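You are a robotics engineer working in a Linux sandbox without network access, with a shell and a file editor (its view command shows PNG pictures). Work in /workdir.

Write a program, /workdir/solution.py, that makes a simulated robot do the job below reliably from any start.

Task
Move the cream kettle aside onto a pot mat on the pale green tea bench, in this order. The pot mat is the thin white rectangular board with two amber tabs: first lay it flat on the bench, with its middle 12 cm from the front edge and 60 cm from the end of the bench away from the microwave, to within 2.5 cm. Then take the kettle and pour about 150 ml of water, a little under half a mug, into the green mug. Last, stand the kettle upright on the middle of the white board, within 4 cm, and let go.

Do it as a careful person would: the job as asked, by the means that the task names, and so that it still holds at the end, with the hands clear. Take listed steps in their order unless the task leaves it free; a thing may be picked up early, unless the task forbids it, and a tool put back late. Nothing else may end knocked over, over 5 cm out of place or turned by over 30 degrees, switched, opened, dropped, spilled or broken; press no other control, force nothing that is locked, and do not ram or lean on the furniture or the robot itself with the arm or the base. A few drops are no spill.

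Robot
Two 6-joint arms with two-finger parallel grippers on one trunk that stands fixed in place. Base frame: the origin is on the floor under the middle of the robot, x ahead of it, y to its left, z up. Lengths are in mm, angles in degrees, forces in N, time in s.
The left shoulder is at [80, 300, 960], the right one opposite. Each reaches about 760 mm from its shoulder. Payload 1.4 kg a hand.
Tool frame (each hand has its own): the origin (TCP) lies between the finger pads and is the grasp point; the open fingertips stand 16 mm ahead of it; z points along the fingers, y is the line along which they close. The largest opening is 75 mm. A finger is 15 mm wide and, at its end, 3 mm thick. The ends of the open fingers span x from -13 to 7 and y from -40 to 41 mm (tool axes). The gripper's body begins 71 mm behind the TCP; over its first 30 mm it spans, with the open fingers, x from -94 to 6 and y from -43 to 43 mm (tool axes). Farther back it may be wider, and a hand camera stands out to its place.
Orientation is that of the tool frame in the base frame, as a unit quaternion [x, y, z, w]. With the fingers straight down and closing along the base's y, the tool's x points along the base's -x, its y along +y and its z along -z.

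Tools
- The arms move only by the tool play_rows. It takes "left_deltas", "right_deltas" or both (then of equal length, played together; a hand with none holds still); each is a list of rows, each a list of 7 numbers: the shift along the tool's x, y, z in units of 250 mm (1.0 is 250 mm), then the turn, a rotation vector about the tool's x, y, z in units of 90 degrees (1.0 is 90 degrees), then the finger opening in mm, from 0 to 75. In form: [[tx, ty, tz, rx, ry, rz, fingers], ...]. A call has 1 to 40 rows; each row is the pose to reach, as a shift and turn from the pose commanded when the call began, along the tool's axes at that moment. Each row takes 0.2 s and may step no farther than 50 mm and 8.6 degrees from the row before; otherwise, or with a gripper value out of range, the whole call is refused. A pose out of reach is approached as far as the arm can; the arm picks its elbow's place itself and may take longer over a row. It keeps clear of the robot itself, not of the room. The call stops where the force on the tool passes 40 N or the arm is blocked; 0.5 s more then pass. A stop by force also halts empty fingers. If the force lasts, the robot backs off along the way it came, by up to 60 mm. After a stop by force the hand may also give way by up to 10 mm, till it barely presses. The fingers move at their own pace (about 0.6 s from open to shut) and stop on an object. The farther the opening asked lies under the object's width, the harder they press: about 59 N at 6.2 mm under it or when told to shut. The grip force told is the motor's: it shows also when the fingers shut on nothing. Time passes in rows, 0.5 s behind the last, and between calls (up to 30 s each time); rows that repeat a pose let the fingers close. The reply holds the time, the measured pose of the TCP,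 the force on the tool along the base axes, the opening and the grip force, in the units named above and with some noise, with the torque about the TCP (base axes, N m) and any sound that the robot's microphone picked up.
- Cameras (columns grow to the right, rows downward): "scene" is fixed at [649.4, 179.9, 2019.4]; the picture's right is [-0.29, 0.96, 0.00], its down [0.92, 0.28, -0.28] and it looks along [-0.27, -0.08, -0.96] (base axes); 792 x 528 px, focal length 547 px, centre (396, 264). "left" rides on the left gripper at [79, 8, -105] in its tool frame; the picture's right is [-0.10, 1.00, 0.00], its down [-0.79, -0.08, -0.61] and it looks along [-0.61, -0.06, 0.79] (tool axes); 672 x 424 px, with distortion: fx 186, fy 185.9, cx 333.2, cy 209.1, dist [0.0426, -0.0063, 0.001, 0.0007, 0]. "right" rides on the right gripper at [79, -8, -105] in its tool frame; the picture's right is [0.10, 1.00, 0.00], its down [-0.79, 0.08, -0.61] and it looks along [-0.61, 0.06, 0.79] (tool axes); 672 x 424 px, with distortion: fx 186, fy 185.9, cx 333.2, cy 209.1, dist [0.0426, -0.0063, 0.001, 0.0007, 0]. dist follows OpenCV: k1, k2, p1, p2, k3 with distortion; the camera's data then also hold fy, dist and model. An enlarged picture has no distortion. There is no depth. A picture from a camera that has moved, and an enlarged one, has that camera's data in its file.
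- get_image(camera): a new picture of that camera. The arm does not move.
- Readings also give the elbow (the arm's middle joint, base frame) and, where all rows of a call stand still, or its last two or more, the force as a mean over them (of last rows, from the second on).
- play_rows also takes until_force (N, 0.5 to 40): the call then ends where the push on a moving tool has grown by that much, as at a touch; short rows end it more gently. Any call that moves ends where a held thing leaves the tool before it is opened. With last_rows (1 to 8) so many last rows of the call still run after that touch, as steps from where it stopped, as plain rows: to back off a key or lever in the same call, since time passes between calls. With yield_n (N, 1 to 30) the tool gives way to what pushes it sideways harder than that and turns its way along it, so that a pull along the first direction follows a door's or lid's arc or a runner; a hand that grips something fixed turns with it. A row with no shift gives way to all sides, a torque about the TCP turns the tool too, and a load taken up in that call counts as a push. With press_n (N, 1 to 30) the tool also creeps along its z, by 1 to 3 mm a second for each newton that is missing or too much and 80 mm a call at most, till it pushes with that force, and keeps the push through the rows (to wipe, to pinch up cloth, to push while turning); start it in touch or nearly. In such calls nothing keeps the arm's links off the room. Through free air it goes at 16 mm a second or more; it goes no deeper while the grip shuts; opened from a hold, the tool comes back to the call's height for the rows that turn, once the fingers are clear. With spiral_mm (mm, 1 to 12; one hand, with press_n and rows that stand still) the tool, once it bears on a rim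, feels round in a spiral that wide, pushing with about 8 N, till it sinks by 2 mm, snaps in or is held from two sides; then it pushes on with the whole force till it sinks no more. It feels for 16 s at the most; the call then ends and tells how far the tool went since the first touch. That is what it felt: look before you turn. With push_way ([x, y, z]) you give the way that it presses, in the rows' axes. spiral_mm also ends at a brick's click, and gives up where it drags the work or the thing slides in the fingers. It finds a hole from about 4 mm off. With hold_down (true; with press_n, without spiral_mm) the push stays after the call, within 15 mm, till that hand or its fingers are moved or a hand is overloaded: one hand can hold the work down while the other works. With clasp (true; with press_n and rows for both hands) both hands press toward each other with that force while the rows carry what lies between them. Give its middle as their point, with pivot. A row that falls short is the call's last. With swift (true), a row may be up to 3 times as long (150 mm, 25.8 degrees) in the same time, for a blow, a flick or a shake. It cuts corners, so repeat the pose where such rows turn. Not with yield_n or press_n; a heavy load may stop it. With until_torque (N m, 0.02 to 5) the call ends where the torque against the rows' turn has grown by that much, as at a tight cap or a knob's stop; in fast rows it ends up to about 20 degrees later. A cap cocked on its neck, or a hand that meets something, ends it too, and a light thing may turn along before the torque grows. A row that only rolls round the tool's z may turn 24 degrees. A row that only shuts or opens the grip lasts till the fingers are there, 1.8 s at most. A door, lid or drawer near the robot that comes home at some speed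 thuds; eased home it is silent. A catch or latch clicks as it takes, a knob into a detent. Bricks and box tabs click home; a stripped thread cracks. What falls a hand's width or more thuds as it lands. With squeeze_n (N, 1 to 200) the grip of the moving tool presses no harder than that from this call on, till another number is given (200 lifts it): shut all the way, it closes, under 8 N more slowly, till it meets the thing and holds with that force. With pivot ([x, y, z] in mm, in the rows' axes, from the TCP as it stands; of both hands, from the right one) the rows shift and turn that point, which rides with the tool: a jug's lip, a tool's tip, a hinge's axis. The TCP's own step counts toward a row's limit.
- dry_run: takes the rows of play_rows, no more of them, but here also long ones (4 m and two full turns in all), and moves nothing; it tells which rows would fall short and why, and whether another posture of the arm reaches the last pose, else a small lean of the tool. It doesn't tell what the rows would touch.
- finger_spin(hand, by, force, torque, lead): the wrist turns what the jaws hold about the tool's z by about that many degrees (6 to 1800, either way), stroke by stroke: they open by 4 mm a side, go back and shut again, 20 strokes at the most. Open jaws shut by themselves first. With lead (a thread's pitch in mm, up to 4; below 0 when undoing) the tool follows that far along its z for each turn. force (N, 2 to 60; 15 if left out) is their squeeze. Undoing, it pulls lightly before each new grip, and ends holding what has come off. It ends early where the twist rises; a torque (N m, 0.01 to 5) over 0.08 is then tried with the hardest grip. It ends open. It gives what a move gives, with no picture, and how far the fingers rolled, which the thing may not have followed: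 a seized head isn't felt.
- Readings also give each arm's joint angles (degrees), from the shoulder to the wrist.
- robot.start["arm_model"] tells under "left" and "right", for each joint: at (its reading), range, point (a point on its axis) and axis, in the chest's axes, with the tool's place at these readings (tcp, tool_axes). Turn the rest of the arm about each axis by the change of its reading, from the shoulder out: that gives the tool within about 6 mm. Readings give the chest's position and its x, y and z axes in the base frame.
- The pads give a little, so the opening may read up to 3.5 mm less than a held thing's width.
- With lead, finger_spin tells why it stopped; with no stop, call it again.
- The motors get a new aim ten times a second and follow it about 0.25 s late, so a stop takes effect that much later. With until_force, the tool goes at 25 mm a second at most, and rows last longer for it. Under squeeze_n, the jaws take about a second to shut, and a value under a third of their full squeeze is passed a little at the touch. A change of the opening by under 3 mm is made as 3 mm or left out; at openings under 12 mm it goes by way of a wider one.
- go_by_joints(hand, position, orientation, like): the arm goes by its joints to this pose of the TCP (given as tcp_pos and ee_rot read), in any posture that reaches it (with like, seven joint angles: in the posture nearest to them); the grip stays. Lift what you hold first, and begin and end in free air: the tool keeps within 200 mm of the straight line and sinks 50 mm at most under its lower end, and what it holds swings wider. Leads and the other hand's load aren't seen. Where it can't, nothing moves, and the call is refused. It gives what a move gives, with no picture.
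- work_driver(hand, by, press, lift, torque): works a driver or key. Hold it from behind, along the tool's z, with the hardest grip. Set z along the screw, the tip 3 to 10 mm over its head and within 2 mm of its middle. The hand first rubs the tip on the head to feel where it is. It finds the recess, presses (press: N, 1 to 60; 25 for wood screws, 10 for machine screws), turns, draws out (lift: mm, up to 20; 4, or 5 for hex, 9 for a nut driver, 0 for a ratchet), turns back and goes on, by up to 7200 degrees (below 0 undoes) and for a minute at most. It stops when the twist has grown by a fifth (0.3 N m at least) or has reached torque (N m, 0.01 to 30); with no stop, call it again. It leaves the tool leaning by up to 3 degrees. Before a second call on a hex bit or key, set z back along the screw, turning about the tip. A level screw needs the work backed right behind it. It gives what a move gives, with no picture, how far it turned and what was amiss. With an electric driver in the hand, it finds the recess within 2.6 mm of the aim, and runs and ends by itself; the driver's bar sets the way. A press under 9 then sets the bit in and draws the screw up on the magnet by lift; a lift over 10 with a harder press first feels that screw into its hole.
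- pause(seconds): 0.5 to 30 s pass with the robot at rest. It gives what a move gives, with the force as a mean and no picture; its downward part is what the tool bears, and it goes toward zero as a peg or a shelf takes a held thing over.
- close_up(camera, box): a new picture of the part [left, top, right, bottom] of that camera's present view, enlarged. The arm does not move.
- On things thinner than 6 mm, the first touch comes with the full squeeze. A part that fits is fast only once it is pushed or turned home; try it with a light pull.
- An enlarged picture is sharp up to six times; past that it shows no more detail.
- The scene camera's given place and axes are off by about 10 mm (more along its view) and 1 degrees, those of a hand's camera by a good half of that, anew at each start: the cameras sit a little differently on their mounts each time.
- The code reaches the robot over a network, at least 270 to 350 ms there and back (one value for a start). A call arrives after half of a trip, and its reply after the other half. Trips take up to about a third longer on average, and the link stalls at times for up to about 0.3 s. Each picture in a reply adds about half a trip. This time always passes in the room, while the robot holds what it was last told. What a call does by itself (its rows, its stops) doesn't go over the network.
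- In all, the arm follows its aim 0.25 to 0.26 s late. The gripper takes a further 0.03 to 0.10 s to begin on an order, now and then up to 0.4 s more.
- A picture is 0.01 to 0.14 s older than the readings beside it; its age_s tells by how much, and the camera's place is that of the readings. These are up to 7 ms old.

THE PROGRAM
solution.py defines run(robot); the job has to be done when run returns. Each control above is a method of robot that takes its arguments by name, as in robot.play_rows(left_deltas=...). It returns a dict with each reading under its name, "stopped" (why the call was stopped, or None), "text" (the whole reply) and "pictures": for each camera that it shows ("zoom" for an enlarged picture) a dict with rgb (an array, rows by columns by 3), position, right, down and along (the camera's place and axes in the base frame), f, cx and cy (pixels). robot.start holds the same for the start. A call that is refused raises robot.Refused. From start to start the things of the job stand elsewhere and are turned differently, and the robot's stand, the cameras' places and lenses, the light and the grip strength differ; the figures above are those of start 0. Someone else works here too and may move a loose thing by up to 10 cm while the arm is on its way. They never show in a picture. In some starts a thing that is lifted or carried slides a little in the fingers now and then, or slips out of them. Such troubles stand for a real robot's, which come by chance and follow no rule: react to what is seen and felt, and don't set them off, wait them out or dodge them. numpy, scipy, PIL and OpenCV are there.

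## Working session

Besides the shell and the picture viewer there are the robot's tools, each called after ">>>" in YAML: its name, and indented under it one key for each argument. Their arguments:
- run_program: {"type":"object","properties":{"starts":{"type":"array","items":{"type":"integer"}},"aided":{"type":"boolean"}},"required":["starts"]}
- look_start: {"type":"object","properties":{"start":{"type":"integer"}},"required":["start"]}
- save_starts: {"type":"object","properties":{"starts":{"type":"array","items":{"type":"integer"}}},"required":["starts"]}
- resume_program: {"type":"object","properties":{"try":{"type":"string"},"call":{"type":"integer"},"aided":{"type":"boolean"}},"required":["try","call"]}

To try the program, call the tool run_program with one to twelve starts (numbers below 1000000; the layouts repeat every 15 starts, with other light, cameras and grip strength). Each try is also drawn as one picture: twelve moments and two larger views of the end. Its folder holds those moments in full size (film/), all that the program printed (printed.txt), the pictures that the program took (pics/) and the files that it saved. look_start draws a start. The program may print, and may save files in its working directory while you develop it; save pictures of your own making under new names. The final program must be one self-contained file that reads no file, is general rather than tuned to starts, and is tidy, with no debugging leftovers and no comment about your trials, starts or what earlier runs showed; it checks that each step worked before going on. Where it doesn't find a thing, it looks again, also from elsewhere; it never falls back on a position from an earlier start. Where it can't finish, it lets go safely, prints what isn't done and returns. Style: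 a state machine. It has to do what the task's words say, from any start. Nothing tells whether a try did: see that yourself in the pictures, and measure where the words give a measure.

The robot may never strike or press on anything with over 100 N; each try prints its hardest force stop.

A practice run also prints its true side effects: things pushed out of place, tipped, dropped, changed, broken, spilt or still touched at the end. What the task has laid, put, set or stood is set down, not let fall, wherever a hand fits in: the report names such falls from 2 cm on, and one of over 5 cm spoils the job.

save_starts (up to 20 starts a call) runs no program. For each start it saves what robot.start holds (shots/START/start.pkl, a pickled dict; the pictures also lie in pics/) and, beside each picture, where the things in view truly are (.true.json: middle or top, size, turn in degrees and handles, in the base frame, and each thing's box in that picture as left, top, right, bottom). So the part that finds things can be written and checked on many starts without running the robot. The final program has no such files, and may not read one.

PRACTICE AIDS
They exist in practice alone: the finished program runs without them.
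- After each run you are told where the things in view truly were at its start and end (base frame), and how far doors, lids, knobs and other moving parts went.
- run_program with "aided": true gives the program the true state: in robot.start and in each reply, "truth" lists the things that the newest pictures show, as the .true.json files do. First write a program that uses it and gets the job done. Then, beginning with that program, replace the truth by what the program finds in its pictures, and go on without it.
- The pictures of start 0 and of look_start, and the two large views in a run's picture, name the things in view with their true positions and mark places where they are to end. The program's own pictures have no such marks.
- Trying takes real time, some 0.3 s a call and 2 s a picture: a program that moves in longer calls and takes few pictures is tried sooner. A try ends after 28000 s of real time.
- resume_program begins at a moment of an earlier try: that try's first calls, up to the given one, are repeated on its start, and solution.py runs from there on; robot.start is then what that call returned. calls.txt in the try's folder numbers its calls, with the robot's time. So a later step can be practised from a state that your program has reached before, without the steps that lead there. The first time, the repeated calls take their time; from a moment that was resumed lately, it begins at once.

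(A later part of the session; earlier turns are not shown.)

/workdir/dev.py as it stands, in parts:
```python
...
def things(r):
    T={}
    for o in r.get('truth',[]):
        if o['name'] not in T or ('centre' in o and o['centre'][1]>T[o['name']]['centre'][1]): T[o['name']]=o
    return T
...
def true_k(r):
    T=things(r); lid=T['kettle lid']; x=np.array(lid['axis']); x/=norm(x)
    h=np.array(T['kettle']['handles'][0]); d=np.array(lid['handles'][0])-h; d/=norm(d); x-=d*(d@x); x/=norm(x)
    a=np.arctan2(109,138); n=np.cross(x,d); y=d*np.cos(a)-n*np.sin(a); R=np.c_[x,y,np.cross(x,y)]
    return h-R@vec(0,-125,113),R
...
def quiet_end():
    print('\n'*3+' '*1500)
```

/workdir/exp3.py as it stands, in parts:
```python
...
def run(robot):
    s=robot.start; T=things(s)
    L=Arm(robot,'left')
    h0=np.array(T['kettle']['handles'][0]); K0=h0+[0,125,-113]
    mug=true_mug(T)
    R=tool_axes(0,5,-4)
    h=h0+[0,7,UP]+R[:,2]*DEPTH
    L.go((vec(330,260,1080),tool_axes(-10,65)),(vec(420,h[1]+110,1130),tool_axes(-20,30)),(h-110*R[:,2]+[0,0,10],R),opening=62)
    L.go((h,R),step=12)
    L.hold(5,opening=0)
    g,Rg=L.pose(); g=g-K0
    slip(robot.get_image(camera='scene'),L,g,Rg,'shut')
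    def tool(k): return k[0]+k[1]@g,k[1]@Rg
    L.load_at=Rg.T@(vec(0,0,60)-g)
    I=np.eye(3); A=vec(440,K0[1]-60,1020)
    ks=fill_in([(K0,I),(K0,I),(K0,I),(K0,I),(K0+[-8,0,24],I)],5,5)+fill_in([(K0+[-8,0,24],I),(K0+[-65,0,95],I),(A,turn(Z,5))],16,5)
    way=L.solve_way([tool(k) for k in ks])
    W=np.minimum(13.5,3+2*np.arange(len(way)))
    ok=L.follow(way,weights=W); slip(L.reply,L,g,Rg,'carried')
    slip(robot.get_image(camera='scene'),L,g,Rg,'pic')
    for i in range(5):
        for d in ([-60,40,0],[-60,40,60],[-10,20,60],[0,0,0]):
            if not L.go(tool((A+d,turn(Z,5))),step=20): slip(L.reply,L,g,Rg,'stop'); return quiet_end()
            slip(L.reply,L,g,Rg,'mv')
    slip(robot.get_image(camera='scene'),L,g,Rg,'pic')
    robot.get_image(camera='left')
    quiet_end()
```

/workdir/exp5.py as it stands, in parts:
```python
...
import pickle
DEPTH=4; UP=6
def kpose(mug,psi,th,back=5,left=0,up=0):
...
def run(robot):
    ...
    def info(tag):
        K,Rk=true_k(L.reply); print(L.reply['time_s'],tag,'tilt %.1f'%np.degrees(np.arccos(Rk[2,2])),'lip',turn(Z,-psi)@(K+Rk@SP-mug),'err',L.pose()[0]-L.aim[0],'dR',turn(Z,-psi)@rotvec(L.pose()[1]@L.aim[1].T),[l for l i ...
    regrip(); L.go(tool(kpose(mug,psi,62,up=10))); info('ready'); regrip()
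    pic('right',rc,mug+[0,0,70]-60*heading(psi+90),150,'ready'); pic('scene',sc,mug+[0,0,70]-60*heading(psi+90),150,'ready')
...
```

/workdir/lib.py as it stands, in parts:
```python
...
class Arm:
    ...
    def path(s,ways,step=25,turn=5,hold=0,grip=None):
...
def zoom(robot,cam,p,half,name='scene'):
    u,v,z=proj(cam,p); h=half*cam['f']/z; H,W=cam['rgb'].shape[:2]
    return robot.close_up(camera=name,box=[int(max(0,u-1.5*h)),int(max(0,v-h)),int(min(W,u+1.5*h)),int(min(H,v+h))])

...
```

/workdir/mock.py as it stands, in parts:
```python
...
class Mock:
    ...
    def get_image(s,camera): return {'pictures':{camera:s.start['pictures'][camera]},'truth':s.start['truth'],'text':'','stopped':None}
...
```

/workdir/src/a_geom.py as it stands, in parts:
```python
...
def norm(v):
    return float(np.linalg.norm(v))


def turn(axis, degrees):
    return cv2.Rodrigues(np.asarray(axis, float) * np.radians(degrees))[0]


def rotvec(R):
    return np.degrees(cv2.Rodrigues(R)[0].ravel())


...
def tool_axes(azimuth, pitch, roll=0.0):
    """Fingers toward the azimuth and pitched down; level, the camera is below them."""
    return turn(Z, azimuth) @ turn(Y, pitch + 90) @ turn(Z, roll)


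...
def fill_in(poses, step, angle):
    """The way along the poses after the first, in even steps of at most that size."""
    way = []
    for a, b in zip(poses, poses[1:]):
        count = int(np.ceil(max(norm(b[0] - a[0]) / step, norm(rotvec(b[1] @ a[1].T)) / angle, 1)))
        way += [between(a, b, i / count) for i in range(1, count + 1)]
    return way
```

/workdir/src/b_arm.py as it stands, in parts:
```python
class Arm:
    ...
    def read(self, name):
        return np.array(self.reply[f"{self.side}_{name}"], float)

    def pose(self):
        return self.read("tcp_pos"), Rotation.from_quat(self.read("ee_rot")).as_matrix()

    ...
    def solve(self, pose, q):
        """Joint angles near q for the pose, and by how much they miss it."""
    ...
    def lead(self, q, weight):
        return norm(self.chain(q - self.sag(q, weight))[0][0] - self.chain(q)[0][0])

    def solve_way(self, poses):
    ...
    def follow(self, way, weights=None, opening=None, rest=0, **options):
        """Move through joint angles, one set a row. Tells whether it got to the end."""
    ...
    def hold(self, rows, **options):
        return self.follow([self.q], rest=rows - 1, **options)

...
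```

View /workdir/tmp/m.png

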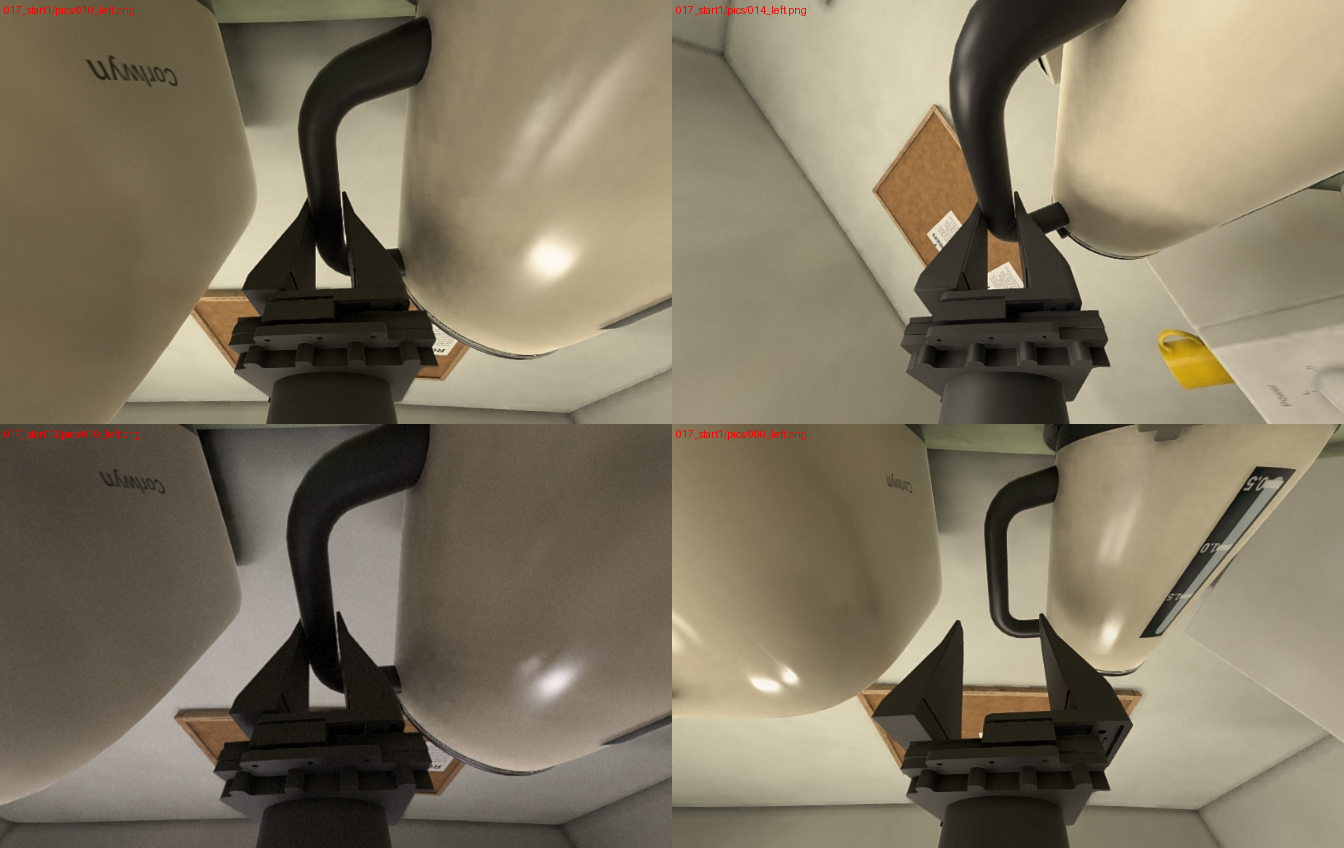

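```bash
cd /workdir && cat > exp6.py <<'EOF'
import sys; sys.path.insert(0,'/workdir')
from dev import *
def rel(L):
    K,Rk=true_k(L.reply); p,R=L.pose(); return Rk.T@(p-K),Rk.T@R,K,Rk
GRIPS=[(5,4,6),(5,16,6),(5,28,6),(5,42,6),(25,4,0),(25,20,-5),(42,6,-10),(42,22,-10),(55,15,-20)]
def run(robot):
    s=robot.start; T=things(s)
    L=Arm(robot,'left')
    h0=np.array(T['kettle']['handles'][0]); K0=h0+[0,125,-113]
    R=tool_axes(0,5,-4)
    h=h0+[0,7,10]+R[:,2]*4
    L.go((vec(330,260,1080),tool_axes(-10,65)),(vec(420,h[1]+110,1130),tool_axes(-20,30)),(h-110*R[:,2]+[0,0,10],R),opening=62)
    L.go((h,R),step=12)
    L.hold(5,opening=0)
    g,Rg=L.pose(); g=g-K0
    def tool(k): return k[0]+k[1]@g,k[1]@Rg
    L.load_at=Rg.T@(vec(0,0,60)-g)
    I=np.eye(3); A=vec(480,K0[1]-30,1000)
    ks=fill_in([(K0,I),(K0,I),(K0,I),(K0,I),(K0+[-8,0,24],I)],5,5)+fill_in([(K0+[-8,0,24],I),(K0+[-65,0,95],I),(A,I)],16,5)
    way=L.solve_way([tool(k) for k in ks])
    ok=L.follow(way,weights=np.minimum(13.5,3+2*np.arange(len(way))))
    print('carried',ok,rel(L)[2],rel(L)[0]-g)
    def down():
        nonlocal g,Rg
        g,Rg,K,Rk=rel(L); psi=np.degrees(np.arctan2(Rk[1,0],Rk[0,0]))
        off=L.aim[0]-L.pose()[0]
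        e=tool((vec(K[0],K[1],899),turn(Z,psi)))
        way=L.solve_way(fill_in([L.aim,e],10,2)); n=len(way)
        L.follow(way+way[-1:]*6,weights=np.r_[[L.weight]*n,np.linspace(L.weight*.8,0,6)])
        L.hold(4,opening=62,squeeze_n=200)
        L.go((L.aim[0]-70*L.aim[1][:,2],L.aim[1]))
    down()
    for pitch,depth,up in GRIPS:
        _,_,K,Rk=rel(L)
        if Rk[2,2]<.98: print('tipped'); break
        R=Rk@tool_axes(0,pitch,0); R=Rk@turn(X,-4)@tool_axes(0,pitch,0)
        h=K+Rk@vec(0,-125+4+.07*up,113+up)+R[:,2]*depth
        try:
            L.go((h-(70+depth)*R[:,2],R)); L.go((h,R),step=14)
            L.hold(5,opening=0)
            robot.get_image(camera='left'); robot.get_image(camera='scene')
            g,Rg,K,Rk=rel(L); L.load_at=Rg.T@(vec(0,0,60)-g)
            p,R=L.aim
            way=L.solve_way([(p,R)]*4+fill_in([(p,R),(p+[0,0,30],R)],6,5))
            ok=L.follow(way,weights=np.minimum(13.5,3+2*np.arange(len(way))))
        except Trouble as e: print(e); continue
        g1,Rg1,K,Rk=rel(L)
        out=f'{pitch,depth,up} ok {ok} lead {norm(L.pose()[0]-L.command[0]):.0f} z {K[2]:.0f} d {g1-g} r {rotvec(Rg@Rg1.T)} gap {L.read("finger_gap")} F {L.read("grip_force")}:'
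        for f in range(52,10,-4):
            L.hold(2,squeeze_n=f)
            g2,Rg2,K,Rk=rel(L); r=rotvec(Rg1@Rg2.T)
            out+=f' {f}({L.read("grip_force"):.0f}):{norm(g2-g1):.0f}/{norm(r):.0f}'
            if norm(r)>4 or norm(g2-g1)>6 or L.reply['stopped']: out+=f' d {g2-g1} r {r} {L.reply["stopped"]}'; break
        print(out)
        L.hold(2,squeeze_n=200)
        down()
EOF
cp exp6.py solution.py; python3 - <<'EOF'
import sys; sys.path.insert(0,'/workdir')
from dev import *
import mock
m=mock.Mock(0); L=Arm(m,'left')
print(L.limits)
for by in (100,250):
  for pitch in (5,20,30,40,50,60):
    R=turn(X,-4)@tool_axes(0,pitch); h=vec(688,by+18-121,1029)+R[:,2]*15
    q=vec(-20,60,100,0,60,0)
    for _ in range(4): q,e=L.solve((h,R),q)
    L.load_at=R.T@(vec(688,by+18,976)-h)
    print(by,pitch,q,round(e,1),round(L.lead(q,13.5)))
EOF
```

```text
[[-147.  172.]
 [ -87.  117.]
 [  18.  174.]
 [ -87.   87.]
 [   3.  177.]
 [-117.  117.]]
100 5 [ 31.8  56.8  49.5 -10.5 121.4   7.1] 0.0 141
100 20 [ 30.6  75.   18.   37.7 117.2  14.9] 125.0 106
100 30 [ 29.6  82.8  18.   87.  113.2  18.7] 412.5 74
100 40 [ 28.5  88.9  18.   87.  108.8  21.6] 447.9 74
100 50 [ 27.4  94.   18.   87.  104.2  23.6] 478.3 74
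100 60 [26.3 98.4 18.  87.  99.5 24.7] 505.3 75
250 5 [ 17.2  39.5  80.6 -24.9 106.8   5.5] 0.0 155
250 20 [ 16.3  43.1  61.7   5.7 103.9   9.4] 0.0 147
250 30 [ 15.6  52.8  37.   30.8 101.5  11.3] 0.0 135
250 40 [14.9 76.9 18.  87.  98.8 12.6] 324.1 61
250 50 [14.2 85.1 18.  87.  96.  13.4] 374.8 63
250 60 [13.5 91.3 18.  87.  93.3 13.7] 414.1 65
```

>>> run_program:
  starts: [6]
  aided: true

```text
start 6: the program crashed; ended at 217 s after 140 calls; force stops 0; side effects: kettle lid is still touched; picture: runs/018_start6/film.png
truly, at the start (base frame, mm): place mat blank middle [424.0, -221.0, 902.0], turned -90.0 degrees; tea bench top [608.0, 100.0, 900.0], turned -90.0 degrees; kettle middle [688.0, 87.0, 1014.0], turned -90.0 degrees; mug middle [481.0, 261.0, 947.0], turned 175.0 degrees; microwave timer dial middle [438.0, 417.0, 997.0], turned to 0.0 degrees (shut 0.0, open 300.0); microwave power dial middle [438.0, 417.0, 1094.0], turned to 180.0 degrees (shut 0.0, open 180.0); teaspoon middle [345.0, -520.0, 907.0], turned -90.0 degrees; kitchen scale tare button middle [417.0, -555.0, 919.0], slid to -0.0 (shut 0.0, open 2.0); kitchen scale middle [503.0, -500.0, 909.0], turned -90.0 degrees; tea bench first drawer middle [511.0, 430.0, 797.0], slid to 0.0 (shut 0.0, open 320.0); toaster browning dial middle [515.0, -230.0, 938.0], turned to 100.0 degrees (shut 0.0, open 250.0); microwave door middle [466.0, 646.0, 1041.0], turned to 0.0 degrees (shut 0.0, open 100.0); kettle switch middle [591.0, 63.0, 938.0], turned to 0.0 degrees (shut 0.0, open 14.0); toaster cancel button middle [518.0, -170.0, 938.0], slid to -0.0 (shut 0.0, open 2.0); kitchen door lever middle [-31.0, 563.0, 1021.0], turned to -0.0 degrees (shut 0.0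, open 40.0); tea bench second drawer middle [511.0, -230.0, 797.0], slid to 0.0 (shut 0.0, open 320.0)
truly, at the end (base frame, mm): place mat blank middle [424.0, -221.0, 902.0], turned -90.0 degrees; tea bench top [608.0, 100.0, 900.0], turned -90.0 degrees; kettle middle [538.0, 118.0, 998.0], turned -50.0 degrees; mug middle [482.0, 273.0, 947.0], turned -180.0 degrees; kettle lid middle [521.0, 140.0, 1099.0], turned to -0.0 degrees (shut 0.0, open 82.0); kettle switch middle [480.0, 38.0, 922.0], turned to 0.0 degrees (shut 0.0, open 14.0); teaspoon middle [345.0, -520.0, 907.0], turned -90.0 degrees; kitchen scale tare button middle [417.0, -555.0, 919.0], slid to -0.0 (shut 0.0, open 2.0); kettle base middle [688.0, 118.0, 911.0], turned -90.0 degrees; toaster lever middle [624.0, -200.0, 1026.0], slid to -0.0 (shut 0.0, open 76.0); toaster middle [655.0, -200.0, 995.0], turned -90.0 degrees; kitchen scale middle [503.0, -500.0, 909.0], turned -90.0 degrees; toaster browning dial middle [515.0, -230.0, 938.0], turned to 100.0 degrees (shut 0.0, open 250.0); microwave power dial middle [438.0, 417.0, 1094.0], turned to 180.0 degrees (shut 0.0, open 180.0); microwave timer dial middle [438.0, 417.0, 997.0], turned to 0.0 degrees (shut 0.0, open 300.0); tea bench second drawer middle [511.0, -230.0, 797.0], slid to 0.0 (shut 0.0, open 320.0)
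truly, parts that move: microwave timer dial turns from 0 (shut) to 300 (open) degrees: 0 at the start, 0 to 0 on the way, 0 at the end; microwave power dial turns from 0 (shut) to 180 (open) degrees: 180 at the start, 180 to 180 on the way, 180 at the end; kitchen scale tare button slides from 0 (shut) to 2 (open) mm: -0 at the start, -0 to -0 on the way, -0 at the end; tea bench first drawer slides from 0 (shut) to 320 (open) mm: 0 at the start, 0 to 0 on the way, 0 at the end; toaster browning dial turns from 0 (shut) to 250 (open) degrees: 100 at the start, 100 to 100 on the way, 100 at the end; microwave door turns from 0 (shut) to 100 (open) degrees: 0 at the start, 0 to 0 on the way, 0 at the end; kettle switch turns from 0 (shut) to 14 (open) degrees: 0 at the start, 0 to 0 on the way, 0 at the end; toaster cancel button slides from 0 (shut) to 2 (open) mm: -0 at the start, -0 to -0 on the way, -0 at the end
carried True [ 482.1   91.  1000.6] [-0.2 -0.5  3.5]
(5, 4, 6) ok True lead 87 z 928 d [0.5 2.1 3.6] r [ 0.   0.3 -0.4] gap 21.8 F 57.9: 52(58):0/0 48(58):1/0 44(58):0/0 40(36):1/1 36(36):1/1 32(36):1/1 28(31):1/1 24(28):2/7 d [-0.3  0.3  1.6] r [-7.2 -0.6 -1.2] None
(5, 16, 6) ok True lead 87 z 931 d [0.4 2.3 3.4] r [0.2 0.5 0.1] gap 20.4 F 57.1: 52(58):0/0 48(58):0/0 44(58):1/0 40(36):1/0 36(36):0/1 32(35):1/0 28(29):1/0 24(23):1/0 20(24):1/0 16(21):1/2 12(17):1/7 d [-0.4 -1.1 -0.1] r [-5.6  2.1  3.3] None
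(5, 28, 6) ok True lead 84 z 933 d [0.2 2.3 4.1] r [-0.1  0.1 -1. ] gap 20.0 F 58.0: 52(58):0/0 48(58):1/0 44(58):1/0 40(36):1/0 36(36):1/0 32(35):0/0 28(29):0/0 24(23):1/1 20(24):0/1 16(20):0/3 12(16):2/7 d [-0.4  0.9  1.4] r [-6.3  3.  -0.3] None
(5, 42, 6) ok True lead 88 z 931 d [0.2 1.6 4.4] r [ 0.4  0.  -0.1] gap 20.8 F 58.1: 52(58):0/0 48(59):0/0 44(58):1/0 40(36):1/2 36(37):1/2 32(36):1/2 28(30):1/3 24(26):1/4 d [-0.2  0.5 -0.4] r [-1.6 -2.2 -3.4] None
(25, 4, 0) ok True lead 91 z 922 d [0.9 2.6 4.2] r [-1.   0.3 -0.3] gap 22.8 F 58.5: 52(58):0/0 48(58):1/0 44(58):1/0 40(36):1/1 36(36):0/1 32(36):0/0 28(32):1/1 24(27):1/5 d [-0.2 -0.4  0.6] r [-5.1  0.4 -1. ] None
(25, 20, -5) ok True lead 84 z 920 d [1.3 2.5 4.7] r [-1.5 -0.1 -1. ] gap 22.8 F 58.2: 52(58):1/0 48(58):0/0 44(58):1/0 40(38):1/2 36(38):1/2 32(35):1/4 28(33):2/7 d [-0.2 -1.7  1.6] r [-5.1 -2.2 -4. ] None
(42, 6, -10) ok True lead 17 z 900 d [ 4.1 23.6 63.9] r [-3.7  5.8  3.1] gap 0.0 F 44.6: 52(44):0/0 48(44):0/0 44(45):0/0 40(45):0/0 36(44):0/0 32(44):0/0 28(45):0/0 24(44):0/0 20(45):0/0 16(44):0/0 12(44):0/0
Traceback (most recent call last):
  File "solution.py", line 56, in run
    down()
    ~~~~^^
  File "solution.py", line 31, in down
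    L.go((L.aim[0]-70*L.aim[1][:,2],L.aim[1]))
    ~~~~^^^^^^^^^^^^^^^^^^^^^^^^^^^^^^^^^^^^^^
  File "/workdir/src/b_arm.py", line 79, in go
    return self.follow(self.solve_way(fill_in([self.aim, *poses], step, angle)), **options)
                       ~~~~~~~~~~~~~~^^^^^^^^^^^^^^^^^^^^^^^^^^^^^^^^^^^^^^^^^^
  File "/workdir/src/b_arm.py", line 73, in solve_way
    raise Trouble(f"the {self.side} arm does not reach {np.round(pose[0])}")
dev.Trouble: the left arm does not reach [ 495.   45. 1116.]
```

```bash
cd /workdir && for d in runs/012_start13 runs/013_start13 runs/013_start28 runs/012_start28; do echo "== $d"; ls $d; cut -c1-260 $d/printed.txt | head -16; done; cat runs/015_start28/printed.txt | cut -c1-100
```

```text
== runs/012_start13
calls.txt
film
film.png
pics
printed.txt
solution.py
mug [460.4 220.6 995. ]
[in] t=8.5 p=[ 715.7   -1.2 1032.1] err=[-0.2 -1.2  1.5] dR=[ 0.3  0.4 -0. ] F=[-11.4   5.   -0.7] gap=62.0 lead=8 q=[ 31.1  61.3  39.7  -4.8 120.9   6.9] dq=[ 0.1  0.4 -1.4  1.3  0.  -0.1] trim=[0. 0. 0. 0. 0. 0.] 
[shut] t=10.8 p=[ 715.7   -2.3 1029.7] err=[-0.2 -2.3 -0.9] dR=[-0.4  0.5 -0.2] F=[-5.7  2.4  0.1] gap=21.1 lead=7 q=[ 31.1  61.4  39.8  -4.8 120.7   7.7] dq=[ 0.1  0.5 -1.3  1.3 -0.2  0.7] trim=[0. 0. 0. 0. 0. 0.] 
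   SLIP shut grip in kettle [-3.  -0.2  0. ] rot (kettle axes) [-0.  -0.   0.6] spout [ 689.  196. 1110.] tilt 0.0 gf 58.3
psi -62
[preload] t=13.4 p=[ 716.3   -1.2 1032.3] err=[ 0.4 -1.2  1.7] dR=[-0.3  0.2 -0.1] F=[-9.3  5.  -7.9] gap=21.1 lead=65 q=[ 31.   61.4  39.5  -5.  120.8   7.3] dq=[-0.   0.5 -1.6  1.1 -0.1  0.3] trim=[0. 0. 0. 0. 0. 0.] 
37 [139, 139, 138, 138, 138, 137, 135, 133, 131, 128, 126, 124, 121, 123, 124, 126, 127, 129, 130, 131, 132, 132, 132, 132, 130, 129, 126, 123, 119, 114, 110, 104, 98, 92, 85, 78, 71]
[carried] t=20.8 p=[ 379.2   66.7 1301.5] err=[0. 0. 0.] dR=[0. 0. 0.] F=[-0.2 -1.   1.8] gap=0.0 lead=0 q=[ 23.  -20.6 106.   -9.3  65.1  29.7] dq=[0. 0. 0. 0. 0. 0.] trim=[0. 0. 0. 0. 0. 0.] ['heard: click, click', 'stopped in row 31 (left hand): the held th
Traceback (most recent call last):
  File "solution.py", line 40, in run
    slip(robot,L,g,Rg,'carried')
    ~~~~^^^^^^^^^^^^^^^^^^^^^^^^
== runs/013_start13
calls.txt
film
film.png
pics
printed.txt
solution.py
Traceback (most recent call last):
  File "solution.py", line 20, in run
    slip(robot.get_image(camera='scene'),L,g,Rg,'shut')
    ~~~~^^^^^^^^^^^^^^^^^^^^^^^^^^^^^^^^^^^^^^^^^^^^^^^
  File "solution.py", line 8, in slip
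    print(r['time_s'],tag,'d',Rk.T@(p-K)-g,'rot',rotvec(Rg@(Rk.T@R).T),'z',K[2].round(),'gap',L.read('finger_gap'),L.read('grip_force'),L.reply['stopped'] or '')
          ~^^^^^^^^^^
KeyError: 'time_s'
== runs/013_start28
calls.txt
film
film.png
pics
printed.txt
solution.py
Traceback (most recent call last):
  File "solution.py", line 20, in run
    slip(robot.get_image(camera='scene'),L,g,Rg,'shut')
    ~~~~^^^^^^^^^^^^^^^^^^^^^^^^^^^^^^^^^^^^^^^^^^^^^^^
  File "solution.py", line 8, in slip
    print(r['time_s'],tag,'d',Rk.T@(p-K)-g,'rot',rotvec(Rg@(Rk.T@R).T),'z',K[2].round(),'gap',L.read('finger_gap'),L.read('grip_force'),L.reply['stopped'] or '')
          ~^^^^^^^^^^
KeyError: 'time_s'
== runs/012_start28
calls.txt
film
film.png
pics
printed.txt
solution.py
mug [460.4 220.6 995. ]
[in] t=8.6 p=[ 715.8    1.  1030.9] err=[-0.1  1.   0.3] dR=[ 0.1  0.2 -0.2] F=[-14.3   7.7  -1.5] gap=62.0 lead=6 q=[ 30.9  60.5  41.4  -5.9 120.5   7. ] dq=[-0.1 -0.4  0.3  0.3 -0.4  0. ] trim=[0. 0. 0. 0. 0. 0.] 
[shut] t=10.6 p=[ 715.4   -1.1 1030. ] err=[-0.5 -1.1 -0.6] dR=[-1.1  0.3 -0.2] F=[-3.   0.5 -0.2] gap=21.7 lead=6 q=[ 30.9  60.7  41.3  -5.8 120.4   8.3] dq=[-0.1 -0.2  0.2  0.4 -0.5  1.3] trim=[0. 0. 0. 0. 0. 0.] 
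   SLIP shut grip in kettle [-1. -2.  0.] rot (kettle axes) [0. 0. 0.] spout [ 689.  198. 1110.] tilt 0.0 gf 57.8
psi -62
[preload] t=13.2 p=[ 715.9    0.4 1032.7] err=[0.  0.4 2.1] dR=[-0.1 -0.1 -0.2] F=[ 0.2  0.  -8.5] gap=21.7 lead=65 q=[ 30.9  60.5  41.4  -6.1 120.4   7. ] dq=[-0.1 -0.4  0.3  0.1 -0.5  0. ] trim=[0. 0. 0. 0. 0. 0.] 
37 [140, 140, 139, 139, 139, 138, 136, 134, 131, 129, 127, 125, 122, 124, 125, 127, 128, 129, 131, 132, 132, 133, 133, 132, 131, 129, 126, 123, 119, 114, 109, 104, 98, 91, 85, 78, 71]
[carried] t=21.5 p=[ 276.7   91.3 1151.7] err=[-4.2 -2.8  3.7] dR=[-0.1  0.1 -0.9] F=[ 3.9 -1.5 -7.6] gap=20.6 lead=67 q=[ 13.7 -36.3 134.5  -2.5  37.   45.7] dq=[ 0.9 -0.3 -0.6  0.7  0.1  0.2] trim=[0. 0. 0. 0. 0. 0.] 
   SLIP carried grip in kettle [-7.9  5.5 10.1] rot (kettle axes) [-0.   4.8 -4.7] spout [ 443.   174.  1065.3] tilt 45.1 gf 57.7
[68] t=25.2 p=[ 328.5  120.2 1175.6] err=[-0.9  0.4  0.8] dR=[-0.2  0.7 -0.4] F=[ -6.5  -1.6 -16. ] gap=20.6 lead=49 q=[  2.5 -22.7 127.7 -11.   25.1  70.3] dq=[-0.1  0.1 -0.2  0.2 -0.4  0.7] trim=[0. 0. 0. 0. 0. 0.] 
   SLIP 68 grip in kettle [-6.7  2.6 11.6] rot (kettle axes) [ 0.5  4.6 -4.4] spout [ 449.5  183.9 1020. ] tilt 68.1 gf 58.1
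[45] t=28.1 p=[ 278.8   95.5 1153.6] err=[-2.1  1.4  5.6] dR=[-0.2 -1.4 -0.3] F=[  3.1   1.1 -10.7] gap=20.6 lead=61 q=[ 12.5 -36.7 134.8  -3.3  36.5  45.2] dq=[-0.3 -0.7 -0.3 -0.1 -0.4 -0.3] trim=[0. 0. 0. 0. 0. 0.] 
   SLIP 45 grip in kettle [-7.2  4.2  9.2] rot (kettle axes) [ 0.3  4.3 -4.2] spout [ 446.9  183.3 1071.9] tilt 43.5 gf 57.9
10.4 shut d [ 0. -1.  0.] rot [0. 0. 0.] z 916.0 gap 22.8 57.8 
17.4 carried d [1.1 1.1 3.8] rot [-1.8  0.2 -0.1] z 1014.0 gap 23.0 57.8 
17.4 pic d [1.1 1.1 3.8] rot [-1.8  0.2 -0.1] z 1014.0 gap 23.0 57.8 
19.6 mv d [1.  1.  2.6] rot [-1.9  0.3  0. ] z 1020.0 gap 23.0 58.2 
21.2 mv d [2.3 1.2 2.3] rot [-1.9  0.1  0.2] z 1080.0 gap 23.0 58.2 
22.7 mv d [3.6 2.9 2.3] rot [-1.9  0.2 -0.1] z 1083.0 gap 23.0 57.4 
24.3 mv d [1.3 0.4 3.8] rot [-1.6  0.1 -0. ] z 1021.0 gap 23.0 58.0 
25.9 mv d [1.4 0.5 6.5] rot [-1.9  0.7  0.4] z 1014.0 gap 23.0 58.4 
27.6 mv d [ 0.7  2.1 12.2] rot [-2.1  2.1  1. ] z 1069.0 gap 23.0 58.2 
29.2 mv d [-0.9  4.  16. ] rot [-2.7  3.5  0.1] z 1069.0 gap 23.2 58.4 
30.9 mv d [-2.5  1.3 15.8] rot [-2.5  3.5 -0.1] z 1005.0 gap 23.1 58.5 
32.5 mv d [-2.6  2.  15.3] rot [-2.7  3.6  0.2] z 1005.0 gap 23.1 57.6 
34.2 mv d [-1.2  2.4 14.9] rot [-3.1  3.6  0.1] z 1064.0 gap 23.1 57.8 
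35.6 mv d [-0.4  3.9 15.5] rot [-2.8  3.3 -0. ] z 1065.0 gap 23.1 57.8 
37.3 mv d [-2.8  1.  15.3] rot [-2.7  3.5  0.2] z 1004.0 gap 23.1 57.9 
38.9 mv d [-5.2  1.2 18.5] rot [-3.2  5.4 -0.2] z 1002.0 gap 23.2 58.3 
40.6 mv d [-3.8  2.8 17.6] rot [-3.7  4.7 -0.3] z 1062.0 gap 23.2 58.1 
42.0 mv d [-3.8  4.1 18.2] rot [-3.4  4.8 -0.4] z 1061.0 gap 23.2 58.1 
43.7 mv d [-6.6  1.5 18.5] rot [-3.6  4.7 -0.1] z 1000.0 gap 23.2 57.9 
45.3 mv d [-5.   1.6 18. ] rot [-3.6  4.6 -0.5] z 1000.0 gap 23.2 58.1 
47.0 mv d [-4.4  2.4 17.7] rot [-3.6  4.7 -0.3] z 1060.0 gap 23.2 58.1 
48.4 mv d [-5.5  4.4 20.5] rot [-4.5  5.4 -2.1] z 1052.0 gap 23.5 58.1 
50.1 mv d [-8.2  1.6 20.8] rot [-4.5  5.7 -1.8] z 995.0 gap 23.5 57.8 
50.1 pic d [-8.2  1.6 20.8] rot [-4.5  5.7 -1.8] z 995.0 gap 23.5 57.8 



                                                                                                    
```

```bash
cd /workdir && sed -i 's/^DEPTH=4; UP=6/DEPTH=19; UP=3/' exp5.py && python3 - <<'EOF'
s=open('/workdir/exp5.py').read()
s=s.replace("[l for l in L.reply['text'].split('\\n') if 'heard' in l or 'stopped' in l])","extra(L.reply))")
s=s.replace("def run(robot):","""def extra(r): return [l[:200] for l in r['text'].split('\\n') if not l.startswith(('left_','right_','chest','time_s','left joints','right joints'))] or ''
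_play=Arm.play
def play(self,poses,**o):
    ok=_play(self,poses,**o)
    if extra(self.reply): print('   >>',self.reply['time_s'],extra(self.reply))
    return ok
Arm.play=play
def run(robot):""")
s=s.replace("'err',L.pose()[0]-L.aim[0],'dR',turn(Z,-psi)@rotvec(L.pose()[1]@L.aim[1].T),extra(L.reply))","'err',(L.pose()[0]-L.aim[0]).round(),'slip',(Rk.T@(L.pose()[0]-K)-g).round(),rotvec(Rg@(Rk.T@L.pose()[1]).T).round())")
s=s.replace("    robot.get_image(camera='left')\n","    robot.get_image(camera='left')\n")
s+="    quiet_end()\n"
open('/workdir/exp5.py','w').write(s)
EOF
cp exp5.py solution.py
```

```text
(no output)
```

>>> run_program:
  starts: [1,13,2]
  aided: true

```text
start 1: the program ran to its end; ended at 93 s after 61 calls; force stops 0; side effects: kettle tipped; kettle is still touched; kettle doesn't lie flat; picture: runs/019_start1/film.png
truly, at the start (base frame, mm): place mat blank middle [446.0, -35.0, 902.0], turned -90.0 degrees; tea bench top [608.0, 250.0, 900.0], turned -90.0 degrees; kettle middle [688.0, 237.0, 1014.0], turned -90.0 degrees; mug middle [474.0, 459.0, 947.0], turned 50.0 degrees; teaspoon middle [370.0, -340.0, 907.0], turned -90.0 degrees; kitchen scale tare button middle [442.0, -375.0, 919.0], slid to -0.0 (shut 0.0, open 2.0); microwave timer dial middle [438.0, 566.0, 997.0], turned to 0.0 degrees (shut 0.0, open 300.0); microwave power dial middle [438.0, 566.0, 1094.0], turned to 180.0 degrees (shut 0.0, open 180.0); kettle switch middle [591.0, 213.0, 938.0], turned to 0.0 degrees (shut 0.0, open 14.0); kitchen scale middle [528.0, -320.0, 909.0], turned -90.0 degrees; toaster cancel button middle [543.0, 10.0, 938.0], slid to -0.0 (shut 0.0, open 2.0); kettle lid middle [689.0, 265.0, 1115.0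], turned to -0.0 degrees (shut 0.0, open 82.0); kettle base middle [688.0, 268.0, 911.0], turned -90.0 degrees; tea bench first drawer middle [511.0, 580.0, 797.0], slid to 0.0 (shut 0.0, open 320.0); toaster browning dial middle [540.0, -50.0, 938.0], turned to 100.0 degrees (shut 0.0, open 250.0)
truly, at the end (base frame, mm): place mat blank middle [446.0, -35.0, 902.0], turned -90.0 degrees; tea bench top [608.0, 250.0, 900.0], turned -90.0 degrees; kettle middle [320.0, 342.0, 1078.0], turned -126.0 degrees; mug middle [474.0, 459.0, 947.0], turned 50.0 degrees; kettle lid middle [376.0, 425.0, 1108.0], turned to -0.0 degrees (shut 0.0, open 82.0); kettle switch middle [197.0, 332.0, 1056.0], turned to -0.0 degrees (shut 0.0, open 14.0); microwave power dial middle [438.0, 566.0, 1094.0], turned to 180.0 degrees (shut 0.0, open 180.0); microwave timer dial middle [438.0, 566.0, 997.0], turned to 0.0 degrees (shut 0.0, open 300.0)
truly, parts that move: kitchen scale tare button slides from 0 (shut) to 2 (open) mm: -0 at the start, -0 to -0 on the way, -0 at the end; microwave timer dial turns from 0 (shut) to 300 (open) degrees: 0 at the start, 0 to 0 on the way, 0 at the end; microwave power dial turns from 0 (shut) to 180 (open) degrees: 180 at the start, 180 to 180 on the way, 180 at the end; kettle switch turns from 0 (shut) to 14 (open) degrees: 0 at the start, 0 to 0 on the way, -0 at the end; toaster cancel button slides from 0 (shut) to 2 (open) mm: -0 at the start, -0 to -0 on the way, -0 at the end; kettle lid turns from 0 (shut) to 82 (open) degrees: -0 at the start, -0 to -0 on the way, -0 at the end; tea bench first drawer slides from 0 (shut) to 320 (open) mm: 0 at the start, 0 to 0 on the way, 0 at the end; toaster browning dial turns from 0 (shut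) to 250 (open) degrees: 100 at the start, 100 to 100 on the way, 100 at the end
9 lip [-67.3 -20.9  33.9] err [-3. -4.  2.] slip [ 0. -1. -0.] [ 1.  0. -0.]
52.2 76 tilt 76.2 lip [ 1.9 -8.6 23.1] err [-1. -2.  2.] slip [-0. -0.  1.] [ 1.  0. -0.]
56.0 look tilt 58.5 lip [-67.9 -19.1  36.1] err [-3. -1.  2.] slip [-0. -0.  0.] [ 0. -0. -0.]
60.9 79 tilt 79.9 lip [ 2.2 -9.9 21.4] err [-1. -2.  1.] slip [-0.  0.  0.] [ 0.  0. -0.]
64.9 look tilt 58.5 lip [-69.3 -20.9  35.1] err [-5. -3.  2.] slip [-0. -0.  0.] [ 0. -0.  0.]
69.7 82 tilt 82.6 lip [ 1.6 -9.9 24.1] err [-3. -1.  4.] slip [-1. -0.  1.] [ 0.  0. -0.]
73.6 look tilt 57.9 lip [-59.9 -20.5  40. ] err [-4. -4.  5.] slip [ 1. -0.  1.] [ 0.  2. -1.]
78.4 84 tilt 84.3 lip [  8.5 -11.1  27.1] err [-3. -2.  6.] slip [1. 1. 2.] [ 0.  3. -2.]
82.4 look tilt 57.5 lip [-61.4 -20.1  42.3] err [-4. -4.  6.] slip [2. 0. 1.] [ 0.  2. -1.]
87.5 86 tilt 86.5 lip [  8.3 -10.1  28.5] err [-3. -1.  7.] slip [2. 1. 1.] [ 0.  2. -2.]
91.3 look tilt 57.6 lip [-60.5 -19.9  42.2] err [-5. -3.  6.] slip [2. 0. 1.] [ 1.  2. -1.]

start 13: the program ran to its end; ended at 107 s after 61 calls; force stops 0; side effects: kettle tipped; kettle is still touched; kettle doesn't lie flat; picture: runs/019_start13/film.png
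truly, at the start (base frame, mm): place mat blank middle [472.0, -237.0, 902.0], turned -90.0 degrees; tea bench top [608.0, 100.0, 900.0], turned -90.0 degrees; kettle middle [688.0, 87.0, 1014.0], turned -90.0 degrees; mug middle [447.0, 234.0, 947.0], turned 135.0 degrees; microwave power dial middle [438.0, 417.0, 1094.0], turned to 180.0 degrees (shut 0.0, open 180.0); teaspoon middle [417.0, -520.0, 907.0], turned -90.0 degrees; kitchen scale tare button middle [489.0, -555.0, 919.0], slid to -0.0 (shut 0.0, open 2.0); tea bench first drawer middle [511.0, 430.0, 797.0], slid to 0.0 (shut 0.0, open 320.0); kitchen scale middle [575.0, -500.0, 909.0], turned -90.0 degrees; microwave door middle [466.0, 646.0, 1041.0], turned to 0.0 degrees (shut 0.0, open 100.0); kettle switch middle [591.0, 63.0, 938.0], turned to 0.0 degrees (shut 0.0, open 14.0); tea bench second drawer middle [511.0, -230.0, 797.0], slid to 0.0 (shut 0.0, open 320.0); toaster browning dial middle [587.0, -230.0, 938.0], turned to 100.0 degrees (shut 0.0, open 250.0); kettle lid middle [689.0, 115.0, 1115.0], turned to -0.0 degrees (shut 0.0, open 82.0); kettle base middle [688.0, 118.0, 911.0], turned -90.0 degrees
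truly, at the end (base frame, mm): place mat blank middle [472.0, -237.0, 902.0], turned -90.0 degrees; kettle middle [295.0, 222.0, 1011.0], turned -132.0 degrees; mug middle [452.0, 234.0, 947.0], turned 139.0 degrees; kettle lid middle [370.0, 281.0, 1054.0], turned to -0.0 degrees (shut 0.0, open 82.0); kettle switch middle [174.0, 249.0, 990.0], turned to -0.0 degrees (shut 0.0, open 14.0); microwave power dial middle [438.0, 417.0, 1094.0], turned to 180.0 degrees (shut 0.0, open 180.0); microwave timer dial middle [438.0, 417.0, 997.0], turned to 0.0 degrees (shut 0.0, open 300.0); tea bench first drawer middle [511.0, 430.0, 797.0], slid to 0.0 (shut 0.0, open 320.0); kettle base middle [688.0, 118.0, 911.0], turned -90.0 degrees
truly, parts that move: microwave power dial turns from 0 (shut) to 180 (open) degrees: 180 at the start, 180 to 180 on the way, 180 at the end; kitchen scale tare button slides from 0 (shut) to 2 (open) mm: -0 at the start, -0 to -0 on the way, -0 at the end; tea bench first drawer slides from 0 (shut) to 320 (open) mm: 0 at the start, 0 to 0 on the way, 0 at the end; microwave door turns from 0 (shut) to 100 (open) degrees: 0 at the start, 0 to 0 on the way, 0 at the end; kettle switch turns from 0 (shut) to 14 (open) degrees: 0 at the start, 0 to 0 on the way, -0 at the end; tea bench second drawer slides from 0 (shut) to 320 (open) mm: 0 at the start, 0 to 0 on the way, 0 at the end; toaster browning dial turns from 0 (shut) to 250 (open) degrees: 100 at the start, 100 to 100 on the way, 100 at the end; kettle lid turns from 0 (shut) to 82 (open) degrees: -0 at the start, -0 to -0 on the way, -0 at the end
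lip [ 5. -3. -6.] [ 14. -16.   8.]
   >> 91.0 ['stops so far: 6', 'stopped in row 4 (left hand): the arm was blocked; the commanded pose is now the measured one']
   >> 93.7 ['stops so far: 7', 'stopped in row 6 (left hand): the arm was blocked; the commanded pose is now the measured one']
93.7 look tilt 53.3 lip [-119.5  -10.     4.4] err [0. 0. 0.] slip [ 8.  1. -0.] [ 4. -6.  9.]
   >> 97.7 ['stops so far: 8', 'stopped in row 7 (left hand): the arm was blocked; the commanded pose is now the measured one']
   >> 99.8 ['stops so far: 8']
99.8 86 tilt 67.7 lip [-26.   53.8 116.5] err [ 5.  2. 66.] slip [ 3. -3. -5.] [ 14. -17.   8.]
   >> 102.5 ['stops so far: 9', 'stopped in row 4 (left hand): the arm was blocked; the commanded pose is now the measured one']
   >> 105.3 ['stops so far: 10', 'stopped in row 7 (left hand): the arm was blocked; the commanded pose is now the measured one']
105.3 look tilt 52.4 lip [-125.3   -6.4  -10.1] err [0. 0. 0.] slip [ 4. -2. -0.] [ 6. -7.  9.]

start 2: the program ran to its end; ended at 98 s after 61 calls; force stops 0; side effects: kettle tipped; kettle is still touched; kettle doesn't lie flat; picture: runs/019_start2/film.png
truly, at the start (base frame, mm): place mat blank middle [417.0, -126.0, 902.0], turned -90.0 degrees; tea bench top [608.0, 200.0, 900.0], turned -90.0 degrees; kettle middle [688.0, 187.0, 1014.0], turned -90.0 degrees; mug middle [421.0, 360.0, 947.0], turned 23.0 degrees; teaspoon middle [409.0, -420.0, 907.0], turned -90.0 degrees; microwave timer dial middle [438.0, 517.0, 997.0], turned to 0.0 degrees (shut 0.0, open 300.0); microwave power dial middle [438.0, 517.0, 1094.0], turned to 180.0 degrees (shut 0.0, open 180.0); kitchen scale tare button middle [481.0, -455.0, 919.0], slid to -0.0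 (shut 0.0, open 2.0); kettle switch middle [591.0, 163.0, 938.0], turned to 0.0 degrees (shut 0.0, open 14.0); kitchen scale middle [567.0, -400.0, 909.0], turned -90.0 degrees; tea bench first drawer middle [511.0, 530.0, 797.0], slid to 0.0 (shut 0.0, open 320.0); kettle lid middle [689.0, 215.0, 1115.0], turned to -0.0 degrees (shut 0.0, open 82.0); kettle base middle [688.0, 218.0, 911.0], turned -90.0 degrees
truly, at the end (base frame, mm): place mat blank middle [417.0, -126.0, 902.0], turned -90.0 degrees; tea bench top [608.0, 200.0, 900.0], turned -90.0 degrees; kettle middle [248.0, 266.0, 1073.0], turned -131.0 degrees; mug middle [421.0, 360.0, 947.0], turned 23.0 degrees; kettle lid middle [313.0, 343.0, 1101.0], turned to -0.0 degrees (shut 0.0, open 82.0); kettle switch middle [125.0, 268.0, 1052.0], turned to -0.0 degrees (shut 0.0, open 14.0); microwave power dial middle [438.0, 517.0, 1094.0], turned to 180.0 degrees (shut 0.0, open 180.0); microwave timer dial middle [438.0, 517.0, 997.0], turned to 0.0 degrees (shut 0.0, open 300.0)
truly, parts that move: microwave timer dial turns from 0 (shut) to 300 (open) degrees: 0 at the start, 0 to 0 on the way, 0 at the end; microwave power dial turns from 0 (shut) to 180 (open) degrees: 180 at the start, 180 to 180 on the way, 180 at the end; kitchen scale tare button slides from 0 (shut) to 2 (open) mm: -0 at the start, -0 to -0 on the way, -0 at the end; kettle switch turns from 0 (shut) to 14 (open) degrees: 0 at the start, 0 to 0 on the way, -0 at the end; tea bench first drawer slides from 0 (shut) to 320 (open) mm: 0 at the start, 0 to 0 on the way, 0 at the end; kettle lid turns from 0 (shut) to 82 (open) degrees: -0 at the start, -0 to -0 on the way, -0 at the end; toaster cancel button slides from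 0 (shut) to 2 (open) mm: -0 at the start, -0 to -0 on the way, -0 at the end; toaster lever slides from 0 (shut) to 76 (open) mm: -0 at the start, -0 to -0 on the way, -0 at the end
 1. -0.]
49.7 look tilt 59.3 lip [-65.1 -23.4  34.8] err [-3. -4.  2.] slip [ 0.  1. -0.] [-0. -0. -1.]
54.7 76 tilt 76.0 lip [ 3.1 -2.  25.7] err [1. 1. 4.] slip [-0.  0. -1.] [0. 0. 0.]
58.6 look tilt 59.1 lip [-68.4 -24.7  37.5] err [-6. -3.  4.] slip [-0.  1.  0.] [-0. -0. -1.]
63.8 79 tilt 79.6 lip [ 0.9 -3.2 24.1] err [1. 2. 3.] slip [ 1.  0. -1.] [ 0.  1. -0.]
67.7 look tilt 59.2 lip [-66.3 -22.3  34. ] err [-4. -1.  1.] slip [0. 2. 0.] [ 0. -0. -1.]
72.8 82 tilt 82.6 lip [ 0.1 -4.7 23. ] err [0. 1. 2.] slip [ 1.  0. -1.] [0. 1. 0.]
76.7 look tilt 58.6 lip [-65.8 -22.5  38.9] err [-3. -4.  4.] slip [-0.  1.  0.] [ 0. -0. -0.]
81.9 84 tilt 84.7 lip [ 0.  -4.5 27.4] err [0. 0. 5.] slip [ 0.  1. -2.] [0. 0. 0.]
86.1 look tilt 58.3 lip [-65.7 -22.8  39. ] err [-5. -4.  3.] slip [1. 1. 1.] [ 0.  0. -1.]
91.5 86 tilt 86.6 lip [-2.3 -4.4 27.1] err [-2.  2.  5.] slip [ 1.  1. -2.] [0. 1. 0.]
95.6 look tilt 58.7 lip [-63.  -24.2  33.6] err [-5. -4. -1.] slip [0. 2. 0.] [ 0. -0. -1.]
```

```bash
cd /workdir && for s in 1 13 2; do echo == $s; grep -v '^\s*$' runs/019_start$s/printed.txt | cut -c1-190 | head -$([ $s = 13 ] && echo 16 || echo 5); done; python3 - <<'EOF'
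import glob,subprocess
for s in (1,2):
    fs=sorted(glob.glob(f'/workdir/runs/019_start{s}/pics/*zoom.png'))[1:]
    print(len(fs))
    subprocess.run(['python3','mont.py',f'tmp/m{s}.png','6']+fs[3:])
EOF
cat mont.py
```

```text
== 1
21.6 carried -30 d [ 0.  -1.7  4.1] rot [-0.6  3.3 -0.9] z 1040.0 gap 20.9 53.8 
!! view [  49.1   39.    40.2   -9.5   37.4 -109.9] el 51 off 29 dist 502 clr 83 low 1120 u [1.3 1.2 1.4 0.9 1.  1.2 1.5] v [0.2 0.2 0.1 0.1 0.  0.5 0.6] hid 0.00 out 0.00
40.0 ready tilt 61.6 lip [ 2.3 -4.1 40.1] err [-0.  1.  5.] slip [0. 1. 1.] [ 0.  0. -0.]
44.0 72 tilt 72.1 lip [ 2.9 -7.  23.7] err [-1. -1.  2.] slip [ 0. -0.  1.] [ 0.  0. -0.]
47.6 look tilt 58.9 lip [-67.3 -20.9  33.9] err [-3. -4.  2.] slip [ 0. -1. -0.] [ 1.  0. -0.]
== 13
23.7 carried -60 d [-17.5  12.2  24.7] rot [-15.2  39.6 -44.6] z 1044.0 gap 22.1 57.8 
!! view [  34.    29.7   42.5   29.4   25.9 -109.3] el 58 off 80 dist 393 clr 66 low 1144 u [1.2 1.1 1.1 0.6 0.8 1.  1.1] v [-0.2 -0.2 -0.  -0.  -0.2  0.2  0.4] hid 0.00 out 0.00
   >> 41.5 ['the left forearm leant on something, up to 24 N']
41.5 ready tilt 55.6 lip [-24.4   6.9  35.5] err [ -3.   3. -18.] slip [ 6.  3. -1.] [ 6. -5. -1.]
46.4 72 tilt 61.4 lip [-33.7  19.1  23.5] err [ -6.   6. -18.] slip [-2. -5. -2.] [ 11. -11.   1.]
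   >> 49.1 ['stops so far: 1', 'stopped in row 4 (left hand): the arm was blocked; the commanded pose is now the measured one']
   >> 51.0 ['stops so far: 1']
51.0 look tilt 49.3 lip [-95.5   3.1  48.7] err [ -4.   6. -11.] slip [-2. -2. -4.] [ 10. -11.   0.]
   >> 53.9 ['stops so far: 1']
   >> 56.2 ['stops so far: 1']
56.2 76 tilt 63.6 lip [-39.9  28.4  36.4] err [-4. 10. -6.] slip [-2. -6. -3.] [ 13. -14.   2.]
   >> 59.0 ['stops so far: 2', 'stopped in row 4 (left hand): the arm was blocked; the commanded pose is now the measured one']
   >> 60.9 ['stops so far: 2']
60.9 look tilt 49.9 lip [-93.4  -0.2  50.5] err [-4.  5. -8.] slip [ 0.  0. -3.] [ 8. -9.  1.]
   >> 63.9 ['stops so far: 2']
   >> 66.2 ['stops so far: 2']
== 2
23.0 carried -38 d [ 3.3 -7.2 -6.1] rot [-3.1 -0.2  1.5] z 1044.0 gap 20.1 54.8 
!! view [  45.6   39.    39.9   -2.5   24.8 -107.8] el 58 off 56 dist 433 clr 78 low 1120 u [1.2 1.1 1.2 0.7 0.9 1.  1.1] v [0.3 0.2 0.3 0.2 0.1 0.5 0.8] hid 0.00 out 0.00
41.2 ready tilt 61.4 lip [ 1.9 -0.7 41.5] err [1. 1. 5.] slip [-0.  0. -2.] [ 0. -0.  0.]
45.8 72 tilt 71.9 lip [ 2.1 -2.6 24.1] err [1. 0. 2.] slip [ 0. -0. -1.] [ 0.  1. -0.]
49.7 look tilt 59.3 lip [-65.1 -23.4  34.8] err [-3. -4.  2.] slip [ 0.  1. -0.] [-0. -0. -1.]
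21
21
import sys
from PIL import Image, ImageDraw
out=sys.argv[1]; cols=int(sys.argv[2]); fs=sys.argv[3:]
ims=[Image.open(f).convert('RGB') for f in fs]
w=max(i.width for i in ims); h=max(i.height for i in ims)
rows=(len(ims)+cols-1)//cols
sc=min(1,1600/(w*cols))
M=Image.new('RGB',(w*cols,h*rows))
for k,(i,f) in enumerate(zip(ims,fs)):
    ImageDraw.Draw(i).text((4,4),'/'.join(f.split('/')[-3:]),fill=(255,0,0))
    M.paste(i,((k%cols)*w,(k//cols)*h))
if sc<1: M=M.resize((int(M.width*sc),int(M.height*sc)),Image.LANCZOS)
M.save(out)
```

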